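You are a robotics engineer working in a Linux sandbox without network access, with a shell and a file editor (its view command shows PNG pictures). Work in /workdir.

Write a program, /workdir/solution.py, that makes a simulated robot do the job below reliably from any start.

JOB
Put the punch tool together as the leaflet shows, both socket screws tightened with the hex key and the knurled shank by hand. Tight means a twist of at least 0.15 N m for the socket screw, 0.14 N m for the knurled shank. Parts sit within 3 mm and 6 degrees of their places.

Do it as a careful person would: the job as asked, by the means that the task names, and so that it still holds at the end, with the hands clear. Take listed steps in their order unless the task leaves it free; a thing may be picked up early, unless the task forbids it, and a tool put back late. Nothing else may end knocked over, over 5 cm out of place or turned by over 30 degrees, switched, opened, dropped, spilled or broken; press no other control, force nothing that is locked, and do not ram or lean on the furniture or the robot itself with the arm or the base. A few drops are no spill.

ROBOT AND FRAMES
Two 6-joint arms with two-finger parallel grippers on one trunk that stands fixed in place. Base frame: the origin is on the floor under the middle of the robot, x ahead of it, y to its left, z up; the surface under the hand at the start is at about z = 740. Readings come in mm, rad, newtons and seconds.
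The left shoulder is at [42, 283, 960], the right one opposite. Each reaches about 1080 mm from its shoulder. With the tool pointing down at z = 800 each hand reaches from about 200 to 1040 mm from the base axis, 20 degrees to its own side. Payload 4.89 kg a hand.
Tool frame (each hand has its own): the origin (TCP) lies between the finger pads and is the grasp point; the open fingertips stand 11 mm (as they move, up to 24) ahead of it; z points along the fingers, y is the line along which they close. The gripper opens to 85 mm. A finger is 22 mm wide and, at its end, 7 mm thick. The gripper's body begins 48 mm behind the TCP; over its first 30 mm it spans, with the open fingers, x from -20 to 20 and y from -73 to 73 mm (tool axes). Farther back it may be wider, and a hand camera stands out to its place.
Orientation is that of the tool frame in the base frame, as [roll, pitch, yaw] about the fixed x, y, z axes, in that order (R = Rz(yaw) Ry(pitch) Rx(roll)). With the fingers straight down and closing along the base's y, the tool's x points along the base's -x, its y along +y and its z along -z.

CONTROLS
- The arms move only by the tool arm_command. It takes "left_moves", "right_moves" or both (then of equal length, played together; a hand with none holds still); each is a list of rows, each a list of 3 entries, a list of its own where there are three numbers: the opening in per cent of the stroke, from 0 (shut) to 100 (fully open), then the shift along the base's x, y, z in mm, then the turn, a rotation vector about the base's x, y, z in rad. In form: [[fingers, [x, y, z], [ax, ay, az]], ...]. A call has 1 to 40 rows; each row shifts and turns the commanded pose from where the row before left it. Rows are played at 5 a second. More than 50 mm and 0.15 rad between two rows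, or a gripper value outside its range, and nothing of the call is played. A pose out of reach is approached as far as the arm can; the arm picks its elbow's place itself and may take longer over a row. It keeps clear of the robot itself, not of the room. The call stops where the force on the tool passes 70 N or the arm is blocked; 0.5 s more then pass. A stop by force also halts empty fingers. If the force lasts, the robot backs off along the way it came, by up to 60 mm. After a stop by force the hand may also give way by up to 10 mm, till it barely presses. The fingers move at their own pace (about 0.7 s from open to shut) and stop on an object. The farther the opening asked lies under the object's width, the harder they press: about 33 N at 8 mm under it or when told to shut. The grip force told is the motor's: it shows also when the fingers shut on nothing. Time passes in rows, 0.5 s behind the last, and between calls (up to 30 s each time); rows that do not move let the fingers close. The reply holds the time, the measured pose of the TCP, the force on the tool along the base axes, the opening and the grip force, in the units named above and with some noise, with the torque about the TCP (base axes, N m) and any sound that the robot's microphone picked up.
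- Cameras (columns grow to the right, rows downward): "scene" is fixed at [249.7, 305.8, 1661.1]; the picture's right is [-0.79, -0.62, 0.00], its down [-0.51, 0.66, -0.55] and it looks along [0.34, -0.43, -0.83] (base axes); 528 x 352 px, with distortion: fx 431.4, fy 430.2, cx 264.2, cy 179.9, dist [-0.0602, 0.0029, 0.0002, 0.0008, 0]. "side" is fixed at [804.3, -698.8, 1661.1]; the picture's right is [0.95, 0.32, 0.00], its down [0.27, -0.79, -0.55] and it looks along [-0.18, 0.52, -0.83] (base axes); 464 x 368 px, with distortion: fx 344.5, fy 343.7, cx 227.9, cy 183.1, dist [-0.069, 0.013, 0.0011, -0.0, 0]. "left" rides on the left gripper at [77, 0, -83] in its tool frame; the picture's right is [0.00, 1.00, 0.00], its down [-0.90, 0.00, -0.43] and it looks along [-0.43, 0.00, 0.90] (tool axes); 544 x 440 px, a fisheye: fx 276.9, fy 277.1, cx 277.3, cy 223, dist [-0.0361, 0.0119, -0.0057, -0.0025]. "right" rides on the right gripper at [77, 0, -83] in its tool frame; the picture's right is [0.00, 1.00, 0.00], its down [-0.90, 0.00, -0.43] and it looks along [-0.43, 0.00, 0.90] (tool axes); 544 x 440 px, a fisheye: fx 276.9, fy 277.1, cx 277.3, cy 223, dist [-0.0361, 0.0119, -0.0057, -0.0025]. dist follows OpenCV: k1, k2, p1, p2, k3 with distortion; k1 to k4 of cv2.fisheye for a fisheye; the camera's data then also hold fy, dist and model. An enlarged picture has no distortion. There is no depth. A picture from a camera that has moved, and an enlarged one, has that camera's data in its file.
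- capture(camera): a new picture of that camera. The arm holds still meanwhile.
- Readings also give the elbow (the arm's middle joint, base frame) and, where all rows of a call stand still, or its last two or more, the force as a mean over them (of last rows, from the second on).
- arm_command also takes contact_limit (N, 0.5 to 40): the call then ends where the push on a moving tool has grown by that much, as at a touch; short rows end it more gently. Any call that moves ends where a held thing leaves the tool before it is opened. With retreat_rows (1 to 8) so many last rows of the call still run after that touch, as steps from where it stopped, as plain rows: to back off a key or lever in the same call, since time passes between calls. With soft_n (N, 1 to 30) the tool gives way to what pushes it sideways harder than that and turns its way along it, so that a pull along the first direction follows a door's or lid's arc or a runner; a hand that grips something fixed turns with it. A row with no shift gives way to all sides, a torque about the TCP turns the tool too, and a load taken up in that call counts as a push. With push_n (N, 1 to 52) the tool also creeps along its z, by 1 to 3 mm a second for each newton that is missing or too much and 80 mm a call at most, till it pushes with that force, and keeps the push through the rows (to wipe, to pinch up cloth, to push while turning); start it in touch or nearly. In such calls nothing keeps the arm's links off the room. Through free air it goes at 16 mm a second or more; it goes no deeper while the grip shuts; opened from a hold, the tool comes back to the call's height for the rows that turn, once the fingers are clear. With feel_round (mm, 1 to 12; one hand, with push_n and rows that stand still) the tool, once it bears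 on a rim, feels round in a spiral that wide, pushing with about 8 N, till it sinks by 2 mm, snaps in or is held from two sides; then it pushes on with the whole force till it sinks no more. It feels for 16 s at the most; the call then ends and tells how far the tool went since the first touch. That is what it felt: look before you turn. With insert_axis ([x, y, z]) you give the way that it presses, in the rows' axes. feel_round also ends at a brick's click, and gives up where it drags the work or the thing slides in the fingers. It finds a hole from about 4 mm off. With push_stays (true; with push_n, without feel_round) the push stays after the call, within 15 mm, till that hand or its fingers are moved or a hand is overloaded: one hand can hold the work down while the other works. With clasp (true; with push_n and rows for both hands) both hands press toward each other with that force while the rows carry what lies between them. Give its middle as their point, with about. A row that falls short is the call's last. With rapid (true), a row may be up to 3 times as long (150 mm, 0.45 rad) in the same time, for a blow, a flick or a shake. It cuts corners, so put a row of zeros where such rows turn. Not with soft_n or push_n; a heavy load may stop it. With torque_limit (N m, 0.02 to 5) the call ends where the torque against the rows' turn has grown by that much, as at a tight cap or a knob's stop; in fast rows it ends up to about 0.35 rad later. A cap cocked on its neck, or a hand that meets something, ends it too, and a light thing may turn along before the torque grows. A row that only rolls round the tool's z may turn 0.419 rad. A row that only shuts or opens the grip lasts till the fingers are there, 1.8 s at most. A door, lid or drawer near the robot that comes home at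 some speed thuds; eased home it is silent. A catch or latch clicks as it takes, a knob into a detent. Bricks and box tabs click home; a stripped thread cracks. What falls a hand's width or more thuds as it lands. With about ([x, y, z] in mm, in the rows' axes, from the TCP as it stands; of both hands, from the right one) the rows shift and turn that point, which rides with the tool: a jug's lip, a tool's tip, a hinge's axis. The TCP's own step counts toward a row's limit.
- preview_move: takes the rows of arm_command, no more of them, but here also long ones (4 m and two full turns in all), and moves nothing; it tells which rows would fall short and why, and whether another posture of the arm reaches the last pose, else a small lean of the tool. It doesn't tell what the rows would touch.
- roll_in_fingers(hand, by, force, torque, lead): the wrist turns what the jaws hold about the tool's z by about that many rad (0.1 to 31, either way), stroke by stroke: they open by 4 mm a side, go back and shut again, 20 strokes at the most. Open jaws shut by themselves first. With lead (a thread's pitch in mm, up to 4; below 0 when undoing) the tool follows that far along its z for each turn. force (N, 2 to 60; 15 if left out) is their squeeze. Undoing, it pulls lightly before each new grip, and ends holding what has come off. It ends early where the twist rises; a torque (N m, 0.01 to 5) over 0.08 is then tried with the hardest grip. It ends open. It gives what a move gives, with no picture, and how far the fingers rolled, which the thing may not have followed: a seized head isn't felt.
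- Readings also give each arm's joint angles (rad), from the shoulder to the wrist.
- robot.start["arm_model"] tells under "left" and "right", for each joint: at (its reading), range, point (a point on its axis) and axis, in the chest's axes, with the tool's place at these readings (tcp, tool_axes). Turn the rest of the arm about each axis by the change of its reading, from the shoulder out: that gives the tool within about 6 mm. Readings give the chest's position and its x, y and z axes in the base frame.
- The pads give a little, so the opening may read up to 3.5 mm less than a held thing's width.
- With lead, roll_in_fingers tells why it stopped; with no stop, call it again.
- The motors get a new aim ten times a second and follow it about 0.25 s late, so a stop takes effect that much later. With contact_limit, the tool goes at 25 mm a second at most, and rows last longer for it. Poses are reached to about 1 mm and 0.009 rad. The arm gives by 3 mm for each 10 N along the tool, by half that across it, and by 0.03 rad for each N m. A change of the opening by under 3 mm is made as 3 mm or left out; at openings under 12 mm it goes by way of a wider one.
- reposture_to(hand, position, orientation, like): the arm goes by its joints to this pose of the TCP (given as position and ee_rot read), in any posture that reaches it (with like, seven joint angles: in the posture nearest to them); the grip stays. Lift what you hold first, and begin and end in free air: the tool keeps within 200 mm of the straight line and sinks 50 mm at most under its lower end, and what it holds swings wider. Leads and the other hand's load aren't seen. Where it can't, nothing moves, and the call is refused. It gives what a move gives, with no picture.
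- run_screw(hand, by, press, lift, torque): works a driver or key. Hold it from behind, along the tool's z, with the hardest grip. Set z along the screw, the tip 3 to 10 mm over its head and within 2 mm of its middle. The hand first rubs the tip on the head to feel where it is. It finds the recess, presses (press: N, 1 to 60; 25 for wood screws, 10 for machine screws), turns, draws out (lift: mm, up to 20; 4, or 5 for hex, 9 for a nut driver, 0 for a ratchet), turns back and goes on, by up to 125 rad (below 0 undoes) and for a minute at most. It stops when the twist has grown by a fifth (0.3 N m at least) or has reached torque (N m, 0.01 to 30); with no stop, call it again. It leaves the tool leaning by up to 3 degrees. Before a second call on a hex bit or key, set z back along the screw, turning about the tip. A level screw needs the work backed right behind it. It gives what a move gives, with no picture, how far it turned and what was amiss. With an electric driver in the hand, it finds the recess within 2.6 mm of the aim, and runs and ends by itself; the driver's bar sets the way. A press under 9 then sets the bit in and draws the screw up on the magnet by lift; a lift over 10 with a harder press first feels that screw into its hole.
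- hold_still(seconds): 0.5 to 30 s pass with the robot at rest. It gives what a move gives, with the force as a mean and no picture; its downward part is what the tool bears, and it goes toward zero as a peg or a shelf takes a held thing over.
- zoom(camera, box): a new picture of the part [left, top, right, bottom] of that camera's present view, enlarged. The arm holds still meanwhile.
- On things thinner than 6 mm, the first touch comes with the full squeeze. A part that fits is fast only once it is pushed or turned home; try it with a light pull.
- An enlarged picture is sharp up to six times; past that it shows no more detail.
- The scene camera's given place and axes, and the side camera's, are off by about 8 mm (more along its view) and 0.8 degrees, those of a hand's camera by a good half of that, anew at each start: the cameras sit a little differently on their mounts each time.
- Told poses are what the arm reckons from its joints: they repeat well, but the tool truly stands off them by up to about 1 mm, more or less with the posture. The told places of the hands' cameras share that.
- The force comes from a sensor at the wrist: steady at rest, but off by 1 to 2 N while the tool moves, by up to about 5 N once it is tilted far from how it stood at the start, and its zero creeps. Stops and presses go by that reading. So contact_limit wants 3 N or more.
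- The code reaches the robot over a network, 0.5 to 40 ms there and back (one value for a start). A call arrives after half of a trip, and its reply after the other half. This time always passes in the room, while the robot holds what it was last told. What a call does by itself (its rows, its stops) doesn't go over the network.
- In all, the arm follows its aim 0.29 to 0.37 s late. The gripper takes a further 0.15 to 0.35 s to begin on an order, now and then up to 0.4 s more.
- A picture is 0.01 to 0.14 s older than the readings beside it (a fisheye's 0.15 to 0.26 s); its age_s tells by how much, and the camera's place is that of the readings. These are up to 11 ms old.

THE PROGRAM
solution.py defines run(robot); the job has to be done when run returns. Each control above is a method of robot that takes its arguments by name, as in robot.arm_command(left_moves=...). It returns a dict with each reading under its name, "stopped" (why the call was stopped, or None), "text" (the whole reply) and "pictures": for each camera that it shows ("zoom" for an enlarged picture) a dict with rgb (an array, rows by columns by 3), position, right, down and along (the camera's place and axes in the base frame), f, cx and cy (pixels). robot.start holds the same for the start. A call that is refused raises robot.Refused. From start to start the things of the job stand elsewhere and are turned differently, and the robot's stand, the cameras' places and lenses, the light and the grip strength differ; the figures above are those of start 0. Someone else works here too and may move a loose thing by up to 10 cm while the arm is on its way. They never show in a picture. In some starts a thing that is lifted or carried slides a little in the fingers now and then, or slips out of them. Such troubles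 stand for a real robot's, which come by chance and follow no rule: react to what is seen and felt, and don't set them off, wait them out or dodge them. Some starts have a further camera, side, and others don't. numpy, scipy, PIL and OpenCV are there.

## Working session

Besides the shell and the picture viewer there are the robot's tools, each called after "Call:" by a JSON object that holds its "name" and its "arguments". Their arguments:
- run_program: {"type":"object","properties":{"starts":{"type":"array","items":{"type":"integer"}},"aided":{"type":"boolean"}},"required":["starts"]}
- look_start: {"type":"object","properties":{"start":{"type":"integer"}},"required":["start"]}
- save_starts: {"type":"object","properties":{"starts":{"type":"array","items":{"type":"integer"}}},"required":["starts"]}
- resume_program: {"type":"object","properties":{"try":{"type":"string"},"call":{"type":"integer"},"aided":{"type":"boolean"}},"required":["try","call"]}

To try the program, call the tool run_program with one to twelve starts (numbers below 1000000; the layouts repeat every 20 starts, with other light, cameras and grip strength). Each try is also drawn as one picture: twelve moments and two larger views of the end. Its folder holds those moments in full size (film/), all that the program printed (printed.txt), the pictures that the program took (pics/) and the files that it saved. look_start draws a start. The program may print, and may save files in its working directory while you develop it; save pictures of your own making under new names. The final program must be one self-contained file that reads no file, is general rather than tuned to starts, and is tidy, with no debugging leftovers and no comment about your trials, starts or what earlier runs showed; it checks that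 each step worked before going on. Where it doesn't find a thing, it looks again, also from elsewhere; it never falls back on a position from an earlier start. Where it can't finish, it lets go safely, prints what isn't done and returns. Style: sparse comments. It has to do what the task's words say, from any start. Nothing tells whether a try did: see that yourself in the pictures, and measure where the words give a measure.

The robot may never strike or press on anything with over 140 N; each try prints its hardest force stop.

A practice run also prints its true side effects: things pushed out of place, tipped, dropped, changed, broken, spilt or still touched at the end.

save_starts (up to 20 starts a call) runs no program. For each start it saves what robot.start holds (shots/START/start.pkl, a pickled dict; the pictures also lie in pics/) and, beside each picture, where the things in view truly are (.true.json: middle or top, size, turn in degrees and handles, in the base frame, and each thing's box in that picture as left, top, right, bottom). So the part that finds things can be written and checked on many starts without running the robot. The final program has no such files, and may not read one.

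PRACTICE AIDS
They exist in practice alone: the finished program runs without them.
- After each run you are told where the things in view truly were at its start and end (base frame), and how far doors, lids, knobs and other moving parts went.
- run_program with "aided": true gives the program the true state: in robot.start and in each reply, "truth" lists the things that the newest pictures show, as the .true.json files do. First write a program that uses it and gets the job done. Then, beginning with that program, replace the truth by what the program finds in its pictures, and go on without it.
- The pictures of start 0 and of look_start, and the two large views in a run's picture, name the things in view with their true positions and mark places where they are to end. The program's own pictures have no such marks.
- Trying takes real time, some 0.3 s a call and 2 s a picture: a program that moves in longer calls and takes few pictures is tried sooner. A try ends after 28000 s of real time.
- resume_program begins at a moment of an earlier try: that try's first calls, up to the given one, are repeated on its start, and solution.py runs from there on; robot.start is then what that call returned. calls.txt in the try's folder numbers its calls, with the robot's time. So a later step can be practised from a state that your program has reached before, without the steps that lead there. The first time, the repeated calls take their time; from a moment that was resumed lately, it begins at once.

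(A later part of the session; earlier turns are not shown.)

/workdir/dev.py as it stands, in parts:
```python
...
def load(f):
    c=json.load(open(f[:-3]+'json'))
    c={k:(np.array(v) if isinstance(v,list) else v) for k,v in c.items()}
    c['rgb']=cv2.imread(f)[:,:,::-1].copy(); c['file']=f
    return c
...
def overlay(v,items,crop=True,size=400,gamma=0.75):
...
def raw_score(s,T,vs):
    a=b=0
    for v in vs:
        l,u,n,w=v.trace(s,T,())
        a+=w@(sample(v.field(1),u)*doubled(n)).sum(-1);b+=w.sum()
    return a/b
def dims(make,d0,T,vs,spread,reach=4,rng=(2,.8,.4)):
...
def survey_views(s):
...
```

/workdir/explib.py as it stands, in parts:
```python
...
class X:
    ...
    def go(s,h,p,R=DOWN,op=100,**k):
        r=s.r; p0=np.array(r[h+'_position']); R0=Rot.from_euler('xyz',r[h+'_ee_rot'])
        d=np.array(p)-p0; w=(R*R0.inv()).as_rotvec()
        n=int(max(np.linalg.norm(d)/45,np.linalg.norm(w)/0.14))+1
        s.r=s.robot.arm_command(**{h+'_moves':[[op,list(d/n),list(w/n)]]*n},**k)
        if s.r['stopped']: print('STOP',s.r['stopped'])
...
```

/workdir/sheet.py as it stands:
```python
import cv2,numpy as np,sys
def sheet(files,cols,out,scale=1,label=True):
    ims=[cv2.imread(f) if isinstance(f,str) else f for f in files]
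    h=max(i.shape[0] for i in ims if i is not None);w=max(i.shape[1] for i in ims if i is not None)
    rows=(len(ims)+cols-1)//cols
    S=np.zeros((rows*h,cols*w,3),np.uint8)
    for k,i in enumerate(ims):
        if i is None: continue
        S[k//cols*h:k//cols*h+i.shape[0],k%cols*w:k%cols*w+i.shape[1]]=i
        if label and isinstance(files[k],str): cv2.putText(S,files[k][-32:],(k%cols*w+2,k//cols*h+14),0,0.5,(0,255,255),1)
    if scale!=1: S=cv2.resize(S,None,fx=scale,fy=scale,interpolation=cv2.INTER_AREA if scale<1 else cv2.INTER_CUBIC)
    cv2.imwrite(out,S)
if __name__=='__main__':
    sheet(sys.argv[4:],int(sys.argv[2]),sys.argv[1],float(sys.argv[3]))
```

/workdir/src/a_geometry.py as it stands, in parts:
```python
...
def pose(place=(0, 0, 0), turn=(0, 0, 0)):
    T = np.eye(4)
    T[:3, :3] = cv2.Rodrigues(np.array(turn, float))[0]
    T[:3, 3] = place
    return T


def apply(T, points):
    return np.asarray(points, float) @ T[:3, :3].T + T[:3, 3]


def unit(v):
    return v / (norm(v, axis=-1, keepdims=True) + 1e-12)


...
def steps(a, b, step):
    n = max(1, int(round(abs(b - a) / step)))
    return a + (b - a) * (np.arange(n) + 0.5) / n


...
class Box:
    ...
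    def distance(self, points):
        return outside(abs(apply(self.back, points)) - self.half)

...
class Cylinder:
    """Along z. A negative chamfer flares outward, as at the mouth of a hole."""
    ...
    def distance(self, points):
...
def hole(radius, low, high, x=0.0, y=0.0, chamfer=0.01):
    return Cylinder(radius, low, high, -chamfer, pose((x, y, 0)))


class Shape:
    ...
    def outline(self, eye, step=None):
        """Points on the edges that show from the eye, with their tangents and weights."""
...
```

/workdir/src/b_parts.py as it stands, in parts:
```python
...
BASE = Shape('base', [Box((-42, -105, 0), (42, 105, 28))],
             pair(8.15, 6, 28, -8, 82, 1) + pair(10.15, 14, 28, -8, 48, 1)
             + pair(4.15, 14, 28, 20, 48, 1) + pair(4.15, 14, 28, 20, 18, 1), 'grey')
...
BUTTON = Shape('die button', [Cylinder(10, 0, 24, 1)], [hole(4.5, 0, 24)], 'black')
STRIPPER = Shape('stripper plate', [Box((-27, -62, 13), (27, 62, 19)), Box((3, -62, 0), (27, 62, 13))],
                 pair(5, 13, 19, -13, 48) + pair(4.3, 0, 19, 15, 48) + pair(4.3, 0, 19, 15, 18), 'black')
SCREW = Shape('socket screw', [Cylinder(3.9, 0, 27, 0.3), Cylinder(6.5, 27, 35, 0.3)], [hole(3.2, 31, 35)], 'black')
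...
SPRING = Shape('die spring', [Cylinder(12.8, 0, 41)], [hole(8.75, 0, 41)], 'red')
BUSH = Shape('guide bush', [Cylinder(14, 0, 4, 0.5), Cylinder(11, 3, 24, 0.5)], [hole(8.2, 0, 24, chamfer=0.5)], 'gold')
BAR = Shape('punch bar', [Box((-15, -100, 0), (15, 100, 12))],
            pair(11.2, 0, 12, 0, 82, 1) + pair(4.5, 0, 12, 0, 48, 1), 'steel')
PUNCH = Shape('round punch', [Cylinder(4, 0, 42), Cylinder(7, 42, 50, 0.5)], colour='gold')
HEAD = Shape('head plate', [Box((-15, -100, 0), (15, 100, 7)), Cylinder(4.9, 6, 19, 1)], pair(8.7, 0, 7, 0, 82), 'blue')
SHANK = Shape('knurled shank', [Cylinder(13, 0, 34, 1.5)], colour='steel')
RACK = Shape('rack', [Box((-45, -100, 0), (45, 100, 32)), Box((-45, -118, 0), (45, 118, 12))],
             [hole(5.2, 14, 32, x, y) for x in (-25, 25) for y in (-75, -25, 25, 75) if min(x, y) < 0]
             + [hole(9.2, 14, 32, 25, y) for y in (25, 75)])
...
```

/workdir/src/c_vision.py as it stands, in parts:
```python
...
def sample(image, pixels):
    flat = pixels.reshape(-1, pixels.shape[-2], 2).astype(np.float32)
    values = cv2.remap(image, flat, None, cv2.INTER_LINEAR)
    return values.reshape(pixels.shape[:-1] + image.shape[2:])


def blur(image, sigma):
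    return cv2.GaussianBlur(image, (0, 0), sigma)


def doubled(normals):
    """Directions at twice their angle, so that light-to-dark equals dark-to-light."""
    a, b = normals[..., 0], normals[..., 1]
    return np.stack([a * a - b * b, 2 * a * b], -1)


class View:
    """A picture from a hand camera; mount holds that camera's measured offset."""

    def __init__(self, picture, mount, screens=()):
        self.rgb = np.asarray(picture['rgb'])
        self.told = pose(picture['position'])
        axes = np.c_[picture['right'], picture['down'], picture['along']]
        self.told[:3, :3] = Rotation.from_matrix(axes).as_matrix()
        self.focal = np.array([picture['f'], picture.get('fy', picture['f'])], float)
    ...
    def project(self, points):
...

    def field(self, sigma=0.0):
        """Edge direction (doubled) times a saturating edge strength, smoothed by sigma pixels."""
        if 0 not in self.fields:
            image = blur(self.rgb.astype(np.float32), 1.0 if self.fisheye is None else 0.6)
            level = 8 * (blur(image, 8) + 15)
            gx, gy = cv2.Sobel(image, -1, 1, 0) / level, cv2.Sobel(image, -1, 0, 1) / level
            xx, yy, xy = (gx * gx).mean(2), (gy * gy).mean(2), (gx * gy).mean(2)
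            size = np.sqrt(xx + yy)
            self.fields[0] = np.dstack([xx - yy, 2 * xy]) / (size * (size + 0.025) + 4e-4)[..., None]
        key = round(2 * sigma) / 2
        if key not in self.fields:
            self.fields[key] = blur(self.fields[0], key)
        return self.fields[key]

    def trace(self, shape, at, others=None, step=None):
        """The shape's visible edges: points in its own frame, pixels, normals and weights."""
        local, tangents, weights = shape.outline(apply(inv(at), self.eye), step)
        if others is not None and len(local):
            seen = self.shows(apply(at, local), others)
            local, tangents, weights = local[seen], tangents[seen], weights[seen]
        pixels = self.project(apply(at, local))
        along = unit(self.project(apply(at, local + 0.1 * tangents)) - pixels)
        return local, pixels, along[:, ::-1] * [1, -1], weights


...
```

View /tmp/a.png

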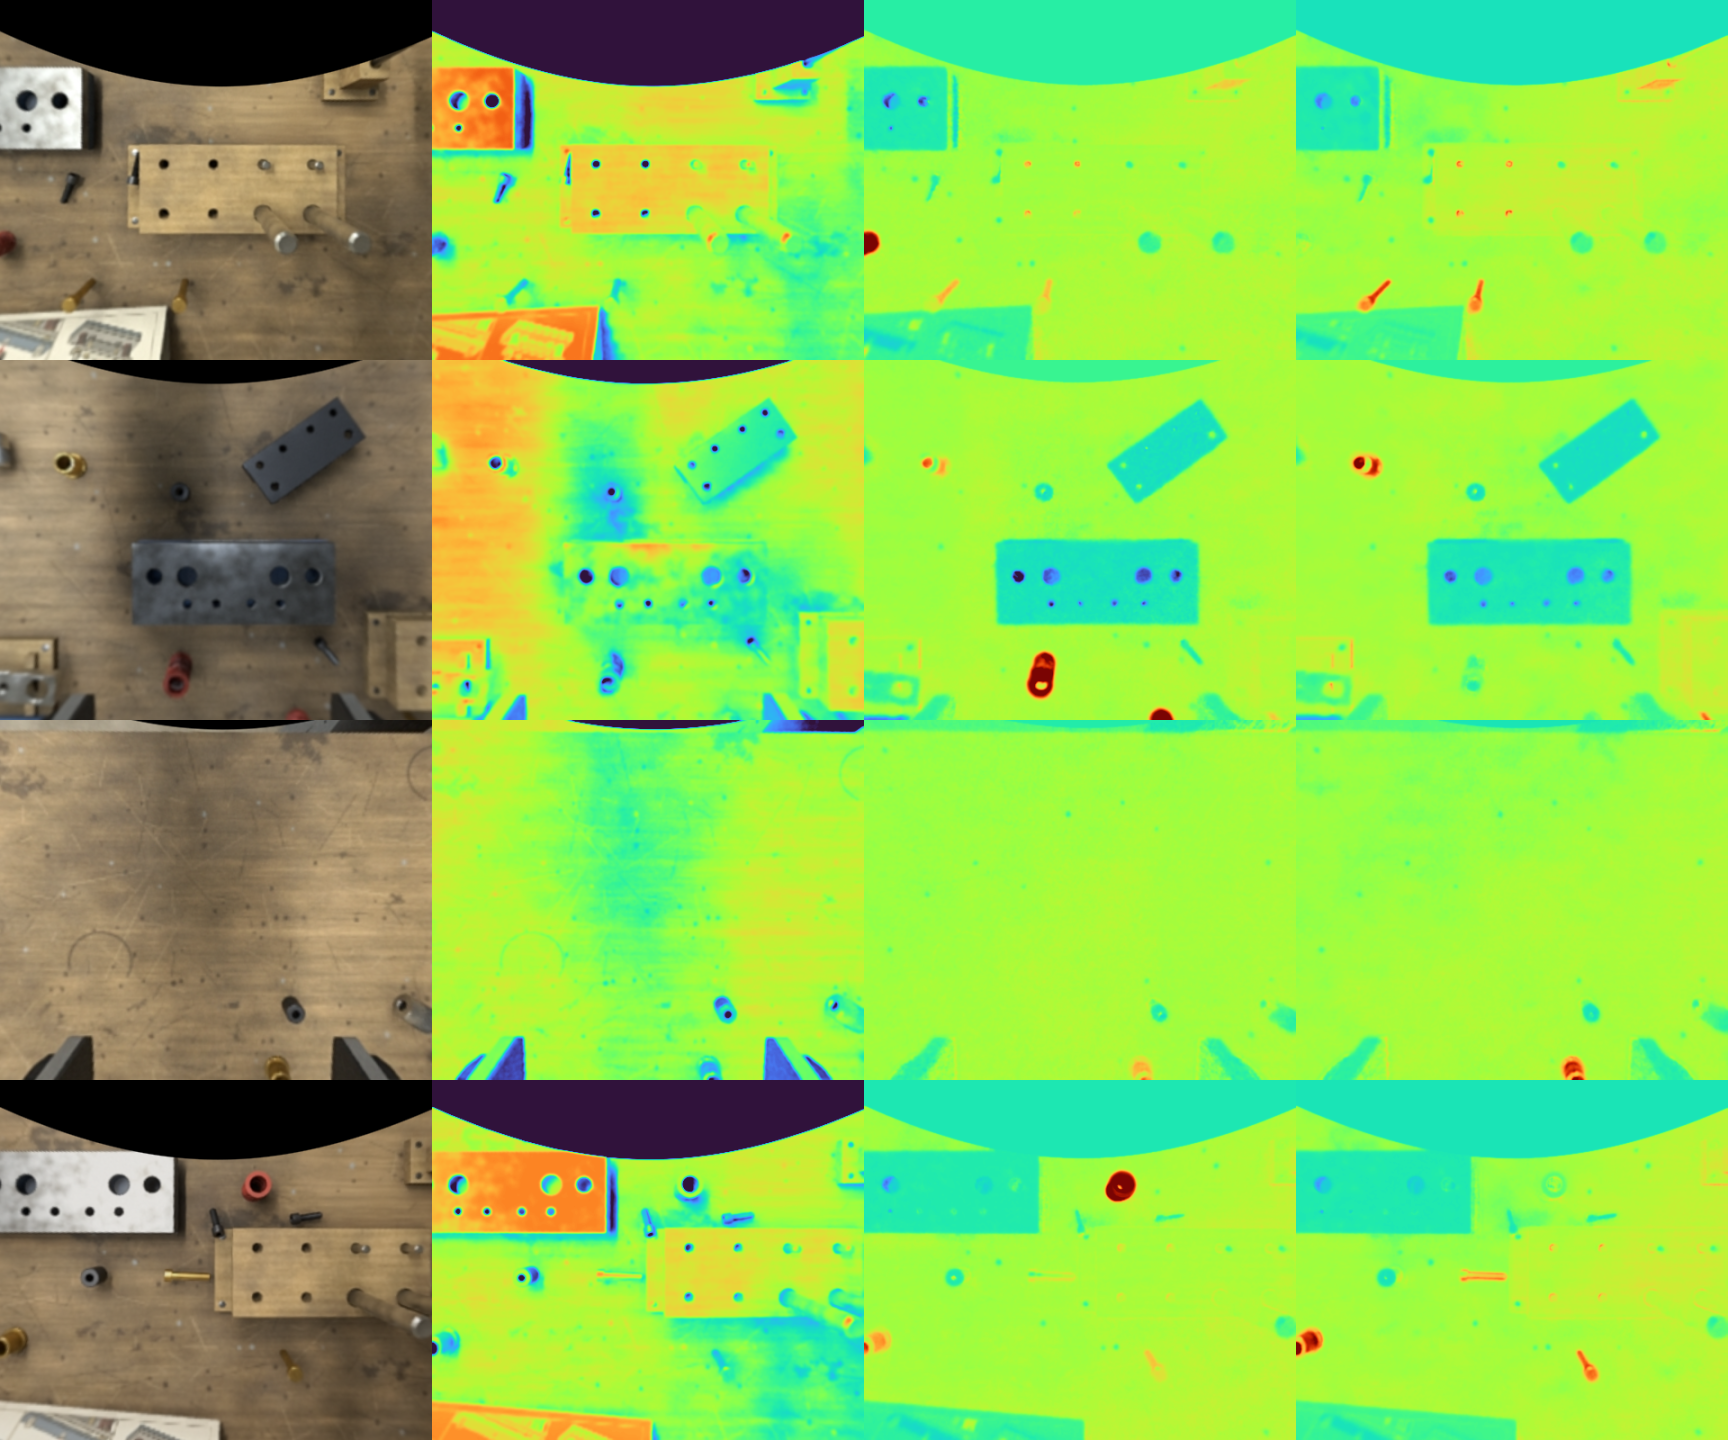

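```bash
cd /workdir; python3 - <<'E'
s=open('/workdir/src/c_vision.py').read()
a=s.index("    def field(self");b=s.index("    def trace(")
s=s[:a]+'''    def field(self, sigma=0.0):
        """The edge field, smoothed by sigma pixels."""
        if 0 not in self.fields:
            self.fields[0] = edge_field(self.rgb, 1.0 if self.fisheye is None else 0.6)
        key = round(2 * sigma) / 2
        if key not in self.fields:
            self.fields[key] = blur(self.fields[0], key)
        return self.fields[key]

'''+s[b:]
s=s.replace('''class View:''','''def chroma(image):
    """Red over green and green over blue, as logarithms: shadows hardly change them."""
    return -np.diff(np.log(image.astype(np.float32) + 5), axis=-1)


def edge_field(rgb, sigma):
    """At each pixel the edge's direction (doubled) times a strength that saturates at 1."""
    image = blur(rgb.astype(np.float32), sigma)
    level = 8 * (blur(image, 8) + 15)
    mix = np.float32([[1 / 3, 1 / 3, 1 / 3], [0.9, 0, -0.9], [0.4, -0.8, 0.4]])
    gx, gy = (cv2.transform(cv2.Sobel(image, -1, *d) / level, mix) for d in ((1, 0), (0, 1)))
    xx, yy, xy = (gx * gx).sum(2), (gy * gy).sum(2), (gx * gy).sum(2)
    size = np.sqrt(xx + yy)
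    return np.dstack([xx - yy, 2 * xy]) / (size * (size + 0.025) + 4e-4)[..., None]


def tint(colour, off_wood):
    """From 0 to 1, how well a chroma, taken relative to the bench's wood, suits a colour."""
    a, b = off_wood[..., 0], off_wood[..., 1]
    rules = {'grey': lambda: np.minimum(-(a + b) / 0.28 - 0.15, 3.5 + (a + b) / 0.25),
             'blue': lambda: -(a + b) / 0.4 - 1.4,
             'red': lambda: (a - np.maximum(b, 0)) / 0.3 - 0.2,
             'gold': lambda: b / 0.3 - 0.25,
             'wood': lambda: 1.5 - abs(a + b) / 0.15}
    return np.clip(rules[colour](), 0, 1)


class View:''')
open('/workdir/src/c_vision.py','w').write(s)
s=open('/workdir/src/b_parts.py').read()
s=s.replace("'steel'","'grey'").replace("'black'","'grey'")
open('/workdir/src/b_parts.py','w').write(s)
E
cat > src/d_survey.py <<'E'


class Survey:
    """Joins overlapping views into maps of the bench at any height, and finds shapes in them."""
    CELL = 1.5
    CORNER = np.array([200.0, -720.0])
    CELLS = (540, 860)

    def __init__(self, views):
        self.views, self.maps = views, {}
        self.grid = np.moveaxis(np.indices(self.CELLS), 0, -1) * self.CELL + self.CORNER
        self.free = [self.unscreened(v) for v in views]
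        self.wood = [self.wood_of(v, free) for v, free in zip(views, self.free)]
        wood = (tint('wood', self.at(TABLE)[1]) > 0.7).astype(np.uint8)
        wood = cv2.morphologyEx(wood, cv2.MORPH_OPEN, np.ones((15, 15), np.uint8))
        self.bench = cv2.morphologyEx(wood, cv2.MORPH_CLOSE, np.ones((81, 81), np.uint8), borderValue=0)

    @staticmethod
    def unscreened(view):
        hidden = np.ones(view.rgb.shape[:2], np.uint8)
        cv2.circle(hidden, tuple(view.centre.astype(int).tolist()), int(0.92 * view.focal[0]), 0, -1)
        for shape, at in view.screens:
            for corners in shape.corners[:13]:
                cv2.fillConvexPoly(hidden, cv2.convexHull(view.project(apply(at, corners)).astype(np.int32)), 1)
        return 1 - cv2.dilate(hidden, np.ones((11, 11), np.uint8), borderValue=1).astype(np.float32)

    def flatten(self, view, free, height):
        eye = view.eye
        low, high = ((eye[:2] + side * 1.2 * (eye[2] - height) - self.CORNER) / self.CELL for side in (-1, 1))
        part = tuple(slice(int(np.clip(a, 0, n - 9)), int(np.clip(b, 9, n))) for a, b, n in zip(low, high, self.CELLS))
        spots = self.grid[part]
        pixels = view.project(np.dstack([spots, np.full(spots.shape[:2], height)]))
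        slant = norm(spots - eye[:2], axis=2) / (eye[2] - height)
        weight = np.maximum(2 * blur(sample(free, pixels), 3) - 1, 0) / (0.3 + slant ** 2) ** 2
        return part, sample(view.rgb, pixels), weight.astype(np.float32)

    def wood_of(self, view, free):
        _, rgb, weight = self.flatten(view, free, TABLE)
        values = chroma(blur(rgb, 1))[weight > 1]
        warmth = values.sum(1)
        return np.median(values[warmth > np.percentile(warmth, 80) - 0.2], 0)

    def at(self, height):
        """The edge field and the chroma relative to wood on a level plane."""
        height = 2 * round(height / 2)
        if height not in self.maps:
            total = np.zeros(self.CELLS + (5,), np.float32)
            total[...] = [0, 0, -2e-4, -2e-4, 1e-3]
            for view, free, wood in zip(self.views, self.free, self.wood):
                part, rgb, weight = self.flatten(view, free, height)
                layers = np.dstack([edge_field(rgb, 0.5), chroma(rgb) - wood, np.ones_like(weight)])
                total[part] += layers * weight[..., None]
            self.maps[height] = total[..., :2] / total[..., 4:], total[..., 2:4] / total[..., 4:]
        return self.maps[height]

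    def template(self, shape, rest, half):
        """The shape from straight above: its edge field, and its body against its surround."""
        back = inv(rest)
        points, tangents, weights = shape.outline(apply(back, Z * 1e5))
        points, tangents = apply(rest, points), unit((tangents @ rest[:3, :3].T)[:, :2])
        spots = (np.moveaxis(np.indices((2 * half + 1,) * 2), 0, -1) - half) * self.CELL
        top = points[:, 2].max()
        levels = top - np.arange(0.5, 20, 2)
        body = np.min([shape.distance(apply(back, np.dstack([spots, np.full(spots.shape[:2], z)])), hollow=True)
                       for z in levels], 0) < 0
        ring = (cv2.dilate(body.astype(np.uint8), np.ones((9, 9), np.uint8)) > 0) & ~body
        lying = shape.round and abs(rest[2, 2]) < 0.7
        weights = weights * (lying | (points[:, 2] > top - 14))
        height = apply(rest, shape.middle)[2] if lying else weights @ points[:, 2] / weights.sum()
        return points[:, :2], tangents, weights / weights.sum(), np.float32(body / body.sum() - 0.7 * ring / ring.sum()), height

    def find(self, shape, rest, count=1, span=2 * PI):
        """The likeliest (score, pose) of a shape that rests so, anywhere and turned any way."""
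        rest = pose(-apply(rest, shape.middle) * (X + Y)) @ rest
        reach = norm((abs(rest[:3, :3]) @ shape.size)[:2]) / 2
        half = int(reach / self.CELL) + 6
        points, tangents, weights, body, height = self.template(shape, rest, half)
        field, colour = self.at(height)
        layers = np.dstack([blur(field, 0.8), tint(shape.colour, colour) if shape.colour else 0 * field[..., 0]])
        layers = cv2.copyMakeBorder(layers, *[half] * 4, cv2.BORDER_CONSTANT)
        best, best_yaw = np.full(self.CELLS, -1.0), np.zeros(self.CELLS)
        for yaw in [0] if shape.round and abs(rest[2, 2]) > 0.99 else steps(-span / 2, span / 2, max(0.04, 4.5 / reach)):
            R = pose(turn=Z * yaw)[:2, :2]
            kernel = np.zeros(body.shape + (3,), np.float32)
            i, j = np.round(points @ R.T / self.CELL + half).astype(int).T
            np.add.at(kernel[..., :2], (i, j), doubled(tangents @ R.T) * [1, -1] * weights[:, None])
            kernel[..., 2] = cv2.warpAffine(body, cv2.getRotationMatrix2D((half, half), np.degrees(yaw), 1), body.shape)
            score = cv2.matchTemplate(layers, kernel, cv2.TM_CCORR)
            best_yaw[score > best] = yaw
            best = np.maximum(best, score)
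        found = []
        for _ in range(count):
            cell = np.unravel_index(best.argmax(), self.CELLS)
            found.append((best[cell], pose((*self.grid[cell], 0), Z * best_yaw[cell]) @ rest))
            cv2.circle(best, (int(cell[1]), int(cell[0])), int(0.9 * reach / self.CELL), -1, -1)
        return found

    def on_bench(self, point):
        cell = np.clip((point[:2] - self.CORNER) / self.CELL, 0, np.array(self.CELLS) - 1).astype(int)
        return bool(self.bench[tuple(cell)])


def resting(shape, floor=TABLE):
    """The ways in which a part can rest on a level surface: upright, lying, upside down."""
    upright = pose(Z * floor)
    if not shape.round:
        return [upright]
    first, last = shape.solids[0], shape.solids[-1]
    span = last.low if last.radius > first.radius else last.high - first.high * (first is not last)
    lying = pose(turn=Y * (PI / 2 - np.arctan2(last.radius - first.radius, span)))
    lying[2, 3] = floor - apply(lying, shape.corners)[..., 2].min()
    return [upright, lying, pose(Z * (floor + shape.size[2]), Y * PI)]
E
cat > t3.py <<'E'
from dev import *
out=[]
for s in (22,39):
    vs,B=survey_views(s);t=time.time()
    S=Survey(vs);print(np.array(S.wood).T)
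    for h in (740,905):
        f,c=S.at(h)
        im=np.dstack([tint('grey',c),norm(f,axis=2),tint('gold',c)+.3*(1-S.bench)]);im=(np.clip(im,0,1)*255).astype(np.uint8)
        out.append(im)
    print(time.time()-t)
    for sh in (BASE,RACK,HEAD,BAR,STRIPPER,SPRING,BUSH,PUNCH,SHANK,BUTTON,SCREW):
        t=time.time()
        for r in resting(sh,760 if sh in (HEAD,BAR) else 740)[:2]:
            print(sh.name,' '.join('%.2f(%d,%d,%d)'%(sc,*apply(T,sh.middle)[:2],np.degrees(np.arctan2(T[1,1],T[0,1]))) for sc,T in S.find(sh,r,4 if sh.round else 2)),round(time.time()-t,1))
sheet(out,2,'/tmp/a.png')
E
python3 t3.py
```

```text
[[0.15 0.16 0.15 0.15 0.15 0.15 0.14 0.15 0.14 0.16 0.15 0.16]
 [0.3  0.29 0.3  0.29 0.3  0.29 0.3  0.29 0.31 0.29 0.3  0.29]]
1.2478406429290771
base 1.19(608,-151,90) 0.67(444,4,-31) 10.1
rack 0.57(690,112,90) 0.26(722,-430,92) 10.0
head plate 1.39(752,-433,92) 0.48(746,-337,-86) 7.6
punch bar 1.46(698,-432,90) 0.71(636,-147,90) 7.1
stripper plate 1.35(441,0,-30) 0.74(861,-322,-88) 4.8
die spring 1.37(702,-198,90) 1.27(755,-147,90) 0.60(740,-150,90) 0.56(695,-510,90) 0.4
die spring 1.11(758,-145,95) 0.96(707,-199,84) 0.49(900,-346,-84) 0.47(762,-517,0) 2.7
guide bush 1.04(467,-177,90) 0.88(438,-415,90) 0.67(758,-516,90) 0.65(560,-433,90) 0.1
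guide bush 0.95(465,-180,173) 0.80(435,-414,-96) 0.56(570,177,6) 0.53(909,-327,-83) 1.3
round punch 1.21(797,-48,90) 1.18(797,55,90) 0.68(525,196,90) 0.68(699,-198,90) 0.4
round punch 0.59(807,54,-104) 0.53(561,178,-85) 0.47(539,177,-85) 0.45(810,-63,-143) 2.7
knurled shank 0.93(557,-433,90) 0.83(528,-337,90) 0.77(698,-375,90) 0.75(599,-199,90) 0.5
knurled shank 1.09(753,-340,95) 1.06(701,-466,-83) 1.03(701,-432,95) 0.97(701,-412,-96) 1.8
die button 1.48(560,-433,90) 1.45(594,-313,90) 1.11(749,-351,90) 1.11(756,-516,90) 0.0
die button 1.06(561,-435,-98) 0.98(528,-333,16) 0.92(596,-312,49) 0.89(909,-327,98) 1.5
socket screw 1.27(750,-433,90) 1.08(560,-433,90) 0.86(594,-316,90) 0.85(707,-525,90) 0.0
socket screw 0.98(692,-72,-110) 0.92(756,-331,90) 0.86(750,-525,9) 0.85(849,-366,9) 1.2
[[0.17 0.12 0.17 0.12 0.17 0.12 0.16 0.11 0.16 0.12 0.17 0.12]
 [0.29 0.23 0.29 0.23 0.29 0.24 0.27 0.23 0.27 0.23 0.29 0.24]]
1.0149705410003662
base 1.16(608,-52,90) 0.64(873,-3,-93) 8.7
rack 0.55(689,211,90) 0.28(728,-331,90) 9.1
head plate 1.41(761,-331,90) 0.47(759,-226,90) 7.0
punch bar 1.43(698,-331,90) 0.72(635,-46,90) 6.7
stripper plate 1.36(479,37,-65) 0.72(845,-262,-95) 4.8
die spring 1.32(600,136,90) 1.25(578,-348,90) 0.54(695,-247,90) 0.46(690,-472,90) 0.5
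die spring 0.95(603,139,127) 0.91(581,-345,127) 0.45(878,-280,84) 0.43(803,-252,84) 2.8
guide bush 1.13(693,-475,90) 1.02(767,-130,90) 0.69(527,337,90) 0.62(762,-250,90) 0.1
guide bush 0.95(768,-129,32) 0.85(567,345,6) 0.85(693,-477,160) 0.79(527,340,-173) 1.3
round punch 1.25(782,171,90) 1.12(410,-714,90) 1.02(771,-712,90) 1.01(419,-714,90) 0.4
round punch 0.83(696,61,2) 0.82(540,330,-94) 0.79(539,352,-85) 0.73(569,330,90) 2.6
knurled shank 0.95(509,-355,90) 0.85(968,-333,90) 0.82(636,-145,90) 0.76(599,-4,90) 0.5
knurled shank 0.99(767,-247,-96) 0.93(699,-358,-96) 0.93(699,-322,-96) 0.93(701,-279,84) 1.7
die button 1.41(621,-255,90) 1.39(695,-36,90) 1.12(761,-414,90) 1.09(762,-250,90) 0.0
die button 1.16(996,-325,0) 1.12(510,-351,114) 0.92(981,-325,0) 0.91(968,-324,0) 1.4
socket screw 1.17(759,-333,90) 0.93(620,-253,90) 0.88(758,-247,90) 0.83(686,-237,90) 0.0
socket screw 0.92(632,195,9) 0.86(860,81,170) 0.83(638,94,103) 0.83(921,-322,90) 1.2
```

View /tmp/a.png

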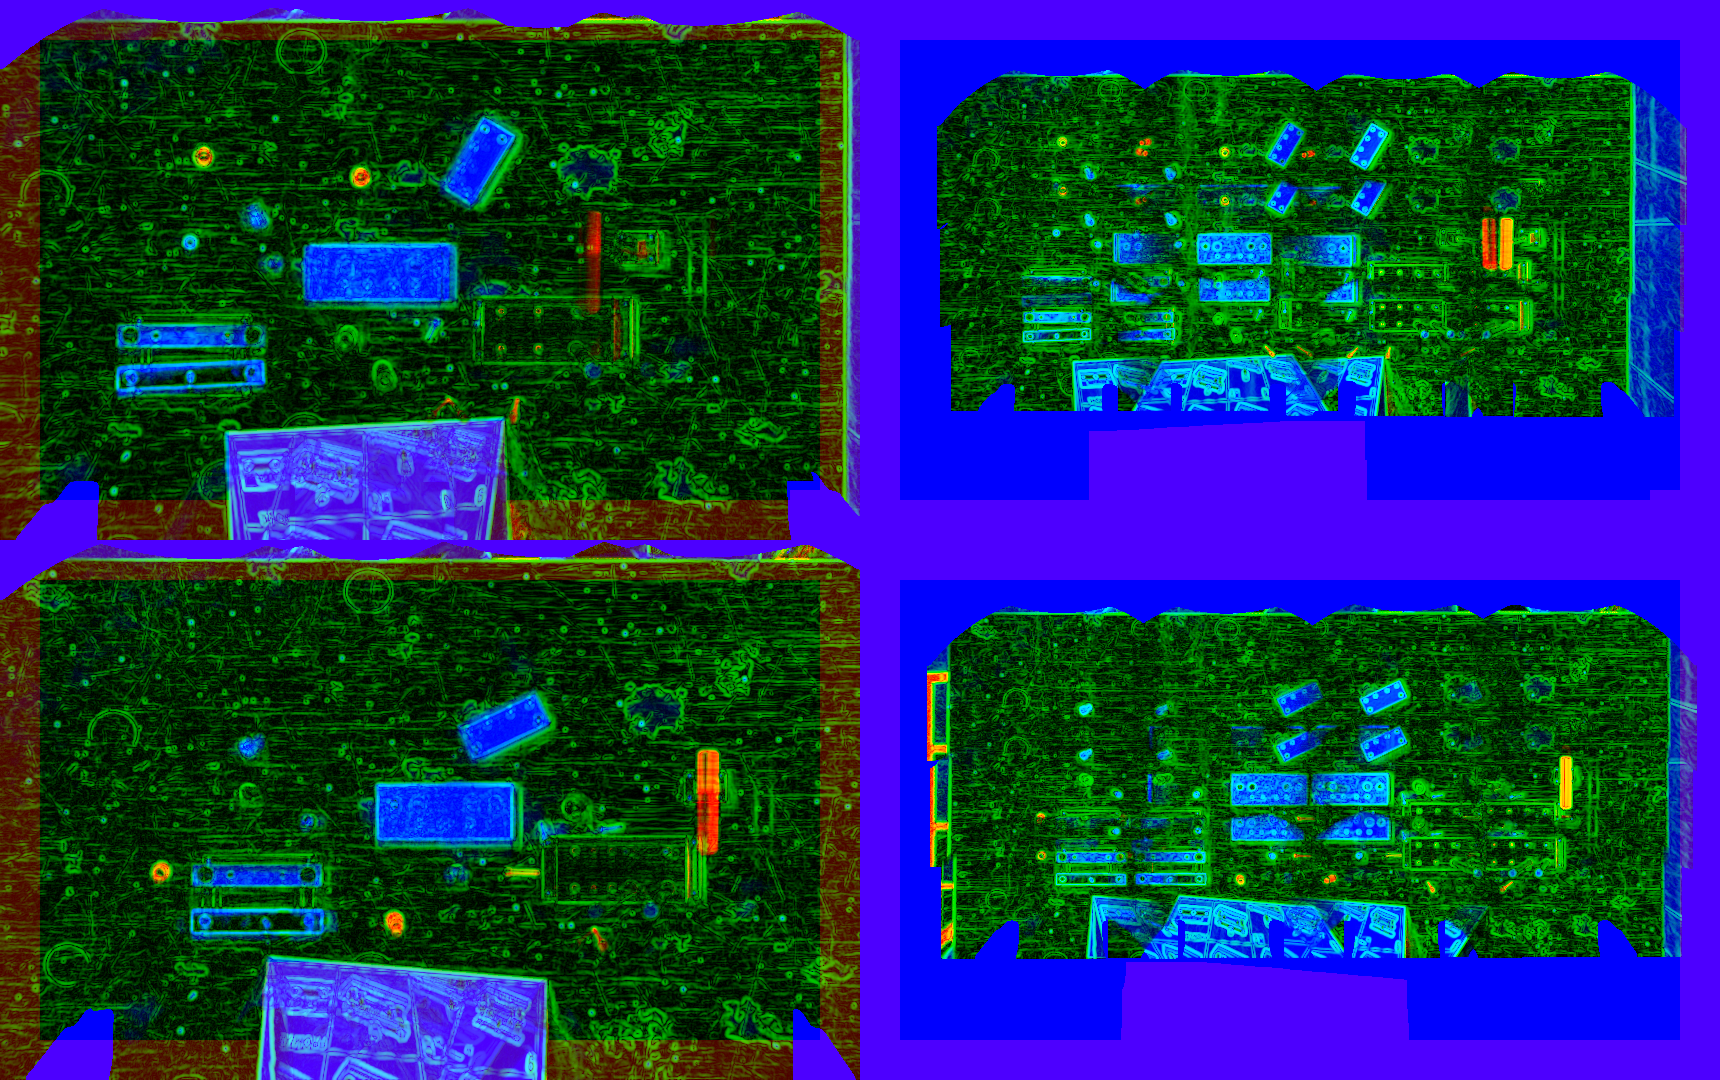

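```bash
cd /workdir; cat > t2.py <<'E'
from dev import *
M=pickle.load(open('mount3.pkl','rb'))
def V(h,*ks): return [View(load('runs/004_start3/pics/%03d_zoom.png'%k),M[h]) for k in ks]
out=[];S=[5,5,.2,.002,.002,.05]
def do(make,d,T,vs,spread=S,n=1,**k):
    s,T=dims(make,d,T,vs,spread,**k)
    for v in vs[:n]: out.append(overlay(v,[(s,T)]))
R=np.radians
vs,B=survey_views(22)
key=lambda h,r,l:Shape('key',[Cylinder(r,-l,l,1.5,pose(Z*h,Y*PI/2)),Cylinder(3.2,60,h)])
do(key,[148,9,42],pose((573,243,740)),[vs[2],vs[8],vs[4],vs[6]],[8,8,.2,.01,.01,.05],2,reach=8,rng=(6,3,1))
do(lambda a,b,c,d,h:Shape('stand',[Box((-a,-b,0),(a,b,c)),Box((-d,-d,0),(d,d,h))],[hole(4.5,10,h)]),[23,29,12,13,55],pose((573,243,740)),[vs[2],vs[8],vs[4],vs[0]],n=2,reach=8,rng=(8,3,1))
do(lambda t,w,h:Shape('leaf',[Box((0,-w,0),(1,w,h),pose(turn=Y*t/100))]),[50,208,290],pose((837,-173,740),Z*.05),[vs[1],vs[10],vs[11],vs[3]],reach=8,rng=(15,5,1))
do(lambda a,b,c,d,e,f:Shape('trestle',[Box((-a,-b,0),(a,b,c)),Box((-d,e-f,0),(d,e+f,20)),Box((-d,-e-f,0),(d,-e+f,20))]),[60,82,12,50,62,4],pose((730,-380,740)),V('right',27,23,4),reach=8,rng=(6,3,1))
v=V('right',22,23,17,4,27)
sv=[View(load(f),M['right']) for f in sorted(glob.glob('runs/004_start3/pics/*right.png'))]
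best=max(((raw_score(SHANK,T,v[:2]),T) for x in range(558,576,2) for y in range(-346,-326,2) for a in (105,115,125) for T in [pose((x,y,753),Z*R(a))@pose(turn=Y*PI/2)@pose(-17*Z)]),key=lambda a:a[0])
print(best[0])
do(lambda r,l,c:Shape('shank',[Cylinder(r,17-l/2,17+l/2,c)]),[13,34,1.5],best[1],v[:3],[3,3,3,.02,.02,.1],2,rng=(3,1,.5))
sheet(out,4,'/tmp/a.png')
E
python3 t2.py
```

```text
key [146.25   8.62  42.38] [570.74 239.71 739.04] z[-0.023 -0.003  1.   ] x[ 1.    -0.001  0.023] 0.68
stand [24.38 28.88  9.38 14.   55.12] [570.42 237.01 740.16] z[0.002 0.003 1.   ] x[ 1.    -0.007 -0.002] 0.54
leaf [ 46.62 210.12 270.62] [ 836.84 -173.4   741.24] z[0.007 0.003 1.   ] x[ 0.998  0.054 -0.007] 0.71
trestle [59.5  82.   10.88 45.88 62.    4.62] [ 731.23 -377.73  739.6 ] z[-0.002  0.001  1.   ] x[ 1.    -0.001  0.002] 0.3
0.18331393974831825
shank [13.5  34.94  0.94] [ 583.73 -352.37  752.69] z[-0.383  0.923 -0.039] x[ 0.015 -0.036 -0.999] 0.39
```

View /tmp/a.png

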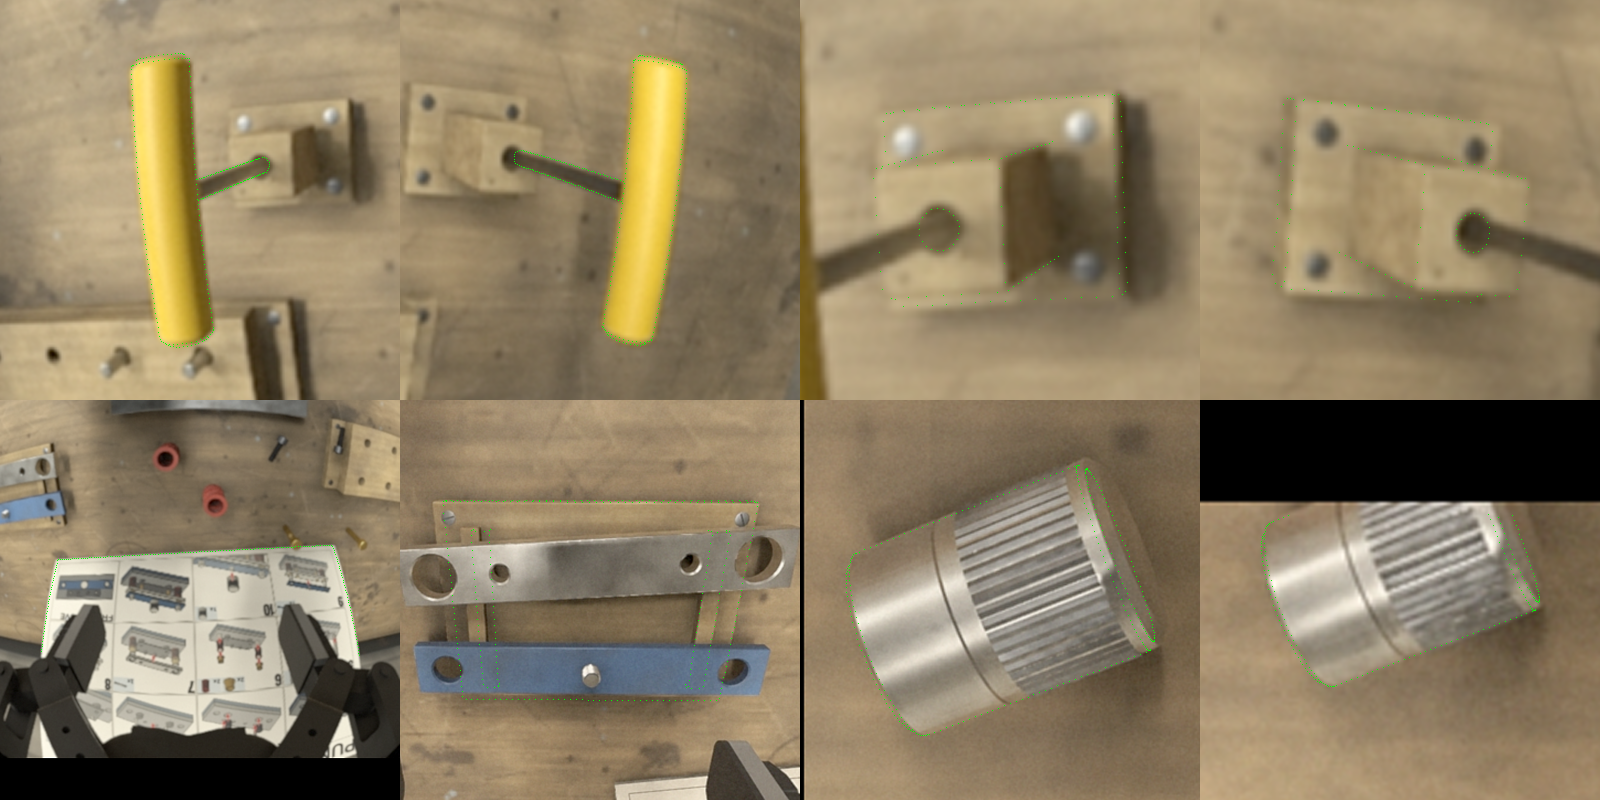

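```bash
cd /workdir
cat explib.py > solution.py; cat >> solution.py <<'E'
def run(robot):
    import os
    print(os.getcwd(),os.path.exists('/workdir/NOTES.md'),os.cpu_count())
    x=X(robot);h='right'
    def mv(rows,op=0,**k):
        r=x.r=robot.arm_command(right_moves=[[op,list(map(float,a)),list(map(float,b))] for a,b in rows],**k)
        print(rows[0],len(rows),k,'->',r['time_s'],r[h+'_position'],r[h+'_ee_rot'],r[h+'_contact_force'],r[h+'_opening'],r['stopped'])
        return r
    O=(0,0,0)
    x.go(h,[480,-270,830],op=0)
    mv([(O,O)]*2)
    for d in ((.2,0,0),(.2,0,0),(.2,0,0),(-.3,0,0),(0,.3,0),(0,.3,0),(0,-.6,0),(0,0,-10),(0,0,-10),(0,0,-10),(0,0,30),O,O):
        mv([(d,O),(O,O)])
    for d in ((.003,0,0),(0,0,.003),(0,0,-.003)):
        mv([(O,d),(O,O)])
    mv([((0,0,-28),O)]*2)
    for st,lim in ((5,4),(2,4),(1,4),(.5,3)):
        r=mv([((0,0,-st),O)]*int(20/st),contact_limit=lim)
        if st==5: print(r['text'])
        r=mv([(O,O)]*3)
        if st==5: print(r['text'])
        mv([((0,0,8),O)])
    r=mv([(O,O)]*15,push_n=20);print(r['text'])
    mv([(O,O)]*3)
    mv([((0,0,20),O)])
    for op in (20,30,45,70):
        mv([(O,O)]*1,op=op)
        mv([((0,0,-1),O)]*30,op=op,contact_limit=4)
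        mv([((0,0,8),O)],op=op)
    print(robot.preview_move(right_moves=[[0,[800,0,0],[0,0,0]]]))
E
```

```text
(no output)
```

Call:
{"name": "run_program", "arguments": {"starts": [3], "aided": true}}

```text
start 3: the program ran to its end; ended at 67 s after 47 calls; force stops 0; side effects: none; picture: runs/008_start3/film.png
truly, at the start (base frame, mm): stripper plate middle [485.0, -54.0, 749.0], turned 118.0 degrees; punch bar middle [702.0, -381.0, 766.0], turned -87.0 degrees; head plate middle [762.0, -380.0, 769.0], turned -90.0 degrees; guide pillar middle [715.0, 240.0, 809.0], turned -90.0 degrees; dowel pin middle [665.0, 240.0, 773.0], turned -90.0 degrees; die button middle [507.0, -399.0, 752.0], turned -174.0 degrees; die spring middle [441.0, -321.0, 760.0], turned -25.0 degrees; guide bush middle [416.0, -432.0, 752.0], turned 86.0 degrees; round punch middle [750.0, 158.0, 765.0], turned -117.0 degrees; guide pillar middle [715.0, 190.0, 809.0], turned -90.0 degrees; dowel pin middle [665.0, 190.0, 773.0], turned -90.0 degrees; die button middle [419.0, -206.0, 752.0], turned -101.0 degrees; die spring middle [751.0, -138.0, 760.0], turned 77.0 degrees; guide bush middle [595.0, -510.0, 752.0], turned 140.0 degrees; round punch middle [732.0, 24.0, 765.0], turned -170.0 degrees; socket screw middle [717.0, 91.0, 772.0], turned -138.0 degrees
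truly, at the end (base frame, mm): stripper plate middle [485.0, -54.0, 749.0], turned 118.0 degrees; punch bar middle [702.0, -381.0, 766.0], turned -87.0 degrees; head plate middle [762.0, -380.0, 769.0], turned -90.0 degrees; guide pillar middle [715.0, 240.0, 809.0], turned -90.0 degrees; dowel pin middle [665.0, 240.0, 773.0], turned -90.0 degrees; die button middle [507.0, -399.0, 752.0], turned -174.0 degrees; die spring middle [441.0, -321.0, 760.0], turned -25.0 degrees; guide bush middle [416.0, -432.0, 752.0], turned 86.0 degrees; round punch middle [750.0, 158.0, 765.0], turned -117.0 degrees; guide pillar middle [715.0, 190.0, 809.0], turned -90.0 degrees; dowel pin middle [665.0, 190.0, 773.0], turned -90.0 degrees; die button middle [419.0, -206.0, 752.0], turned -101.0 degrees; die spring middle [751.0, -138.0, 760.0], turned 77.0 degrees; guide bush middle [595.0, -510.0, 752.0], turned 140.0 degrees; round punch middle [732.0, 24.0, 765.0], turned -170.0 degrees; socket screw middle [717.0, 91.0, 772.0], turned -138.0 degrees
osture reaches the last pose from here)', 'right hand would fall short': 'row 1 (row 1: joint 3 at its end (1 is at the shoulder); short by 306.0 mm and 0.0 rad; no clear posture reaches the last pose from here)', 'truth': [{'name': 'stripper plate', 'centre': [485.0, -54.0, 749.0], 'size': [124.0, 54.0, 19.0], 'yaw': 118.0, 'tilt': 0, 'foot_top_z': [740.0, 759.0]}, {'name': 'punch bar', 'centre': [702.0, -381.0, 766.0], 'size': [200.0, 30.0, 12.0], 'yaw': -87.0, 'tilt': 0, 'foot_top_z': [760.0, 772.0]}, {'name': 'head plate', 'centre': [762.0, -380.0, 769.0], 'size': [200.0, 30.0, 19.0], 'yaw': -90.0, 'tilt': 0, 'foot_top_z': [760.0, 779.0]}, {'name': 'guide pillar', 'centre': [715.0, 240.0, 809.0], 'size': [16.0, 16.0, 110.0], 'yaw':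 -90.0, 'tilt': 0, 'foot_top_z': [754.0, 864.0]}, {'name': 'dowel pin', 'centre': [665.0, 240.0, 773.0], 'size': [8.0, 8.0, 38.0], 'yaw': -90.0, 'tilt': 0, 'foot_top_z': [754.0, 792.0]}, {'name': 'die button', 'centre': [507.0, -399.0, 752.0], 'size': [20.0, 20.0, 24.0], 'yaw': -174.0, 'tilt': 0, 'foot_top_z': [740.0, 764.0]}, {'name': 'die spring', 'centre': [441.0, -321.0, 760.0], 'size': [26.0, 26.0, 41.0], 'yaw': -25.0, 'tilt': 0, 'foot_top_z': [740.0, 781.0]}, {'name': 'guide bush', 'centre': [416.0, -432.0, 752.0], 'size': [28.0, 28.0, 24.0], 'yaw': 86.0, 'tilt': 0, 'foot_top_z': [740.0, 764.0]}, {'name': 'round punch', 'centre': [750.0, 158.0, 765.0], 'size': [14.0, 14.0, 50.0], 'yaw': -117.0, 'tilt': 0, 'foot_top_z': [740.0, 790.0]}, {'name': 'guide pillar', 'centre': [715.0, 190.0, 809.0], 'size': [16.0, 16.0, 110.0], 'yaw': -90.0, 'tilt': 0, 'foot_top_z': [754.0, 864.0]}, {'name': 'dowel pin', 'centre': [665.0, 190.0, 773.0], 'size': [8.0, 8.0, 38.0], 'yaw': -90.0, 'tilt': 0, 'foot_top_z': [754.0, 792.0]}, {'name': 'die button', 'centre': [419.0, -206.0, 752.0], 'size': [20.0, 20.0, 24.0], 'yaw': -101.0, 'tilt': 0, 'foot_top_z': [740.0, 764.0]}, {'name': 'die spring', 'centre': [751.0, -138.0, 760.0], 'size': [26.0, 26.0, 41.0], 'yaw': 77.0, 'tilt': 0, 'foot_top_z': [740.0, 781.0]}, {'name': 'guide bush', 'centre': [595.0, -510.0, 752.0], 'size': [28.0, 28.0, 24.0], 'yaw': 140.0, 'tilt': 0, 'foot_top_z': [740.0, 764.0]}, {'name': 'round punch', 'centre': [732.0, 24.0, 765.0], 'size': [14.0, 14.0, 50.0], 'yaw': -170.0, 'tilt': 0, 'foot_top_z': [740.0, 790.0]}, {'name': 'socket screw', 'centre': [717.0, 91.0, 772.0], 'size': [13.0, 13.0, 35.0], 'yaw': -138.0, 'tilt': 7, 'foot_top_z': [753.0, 790.0]}], 'pictures': {}}
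```

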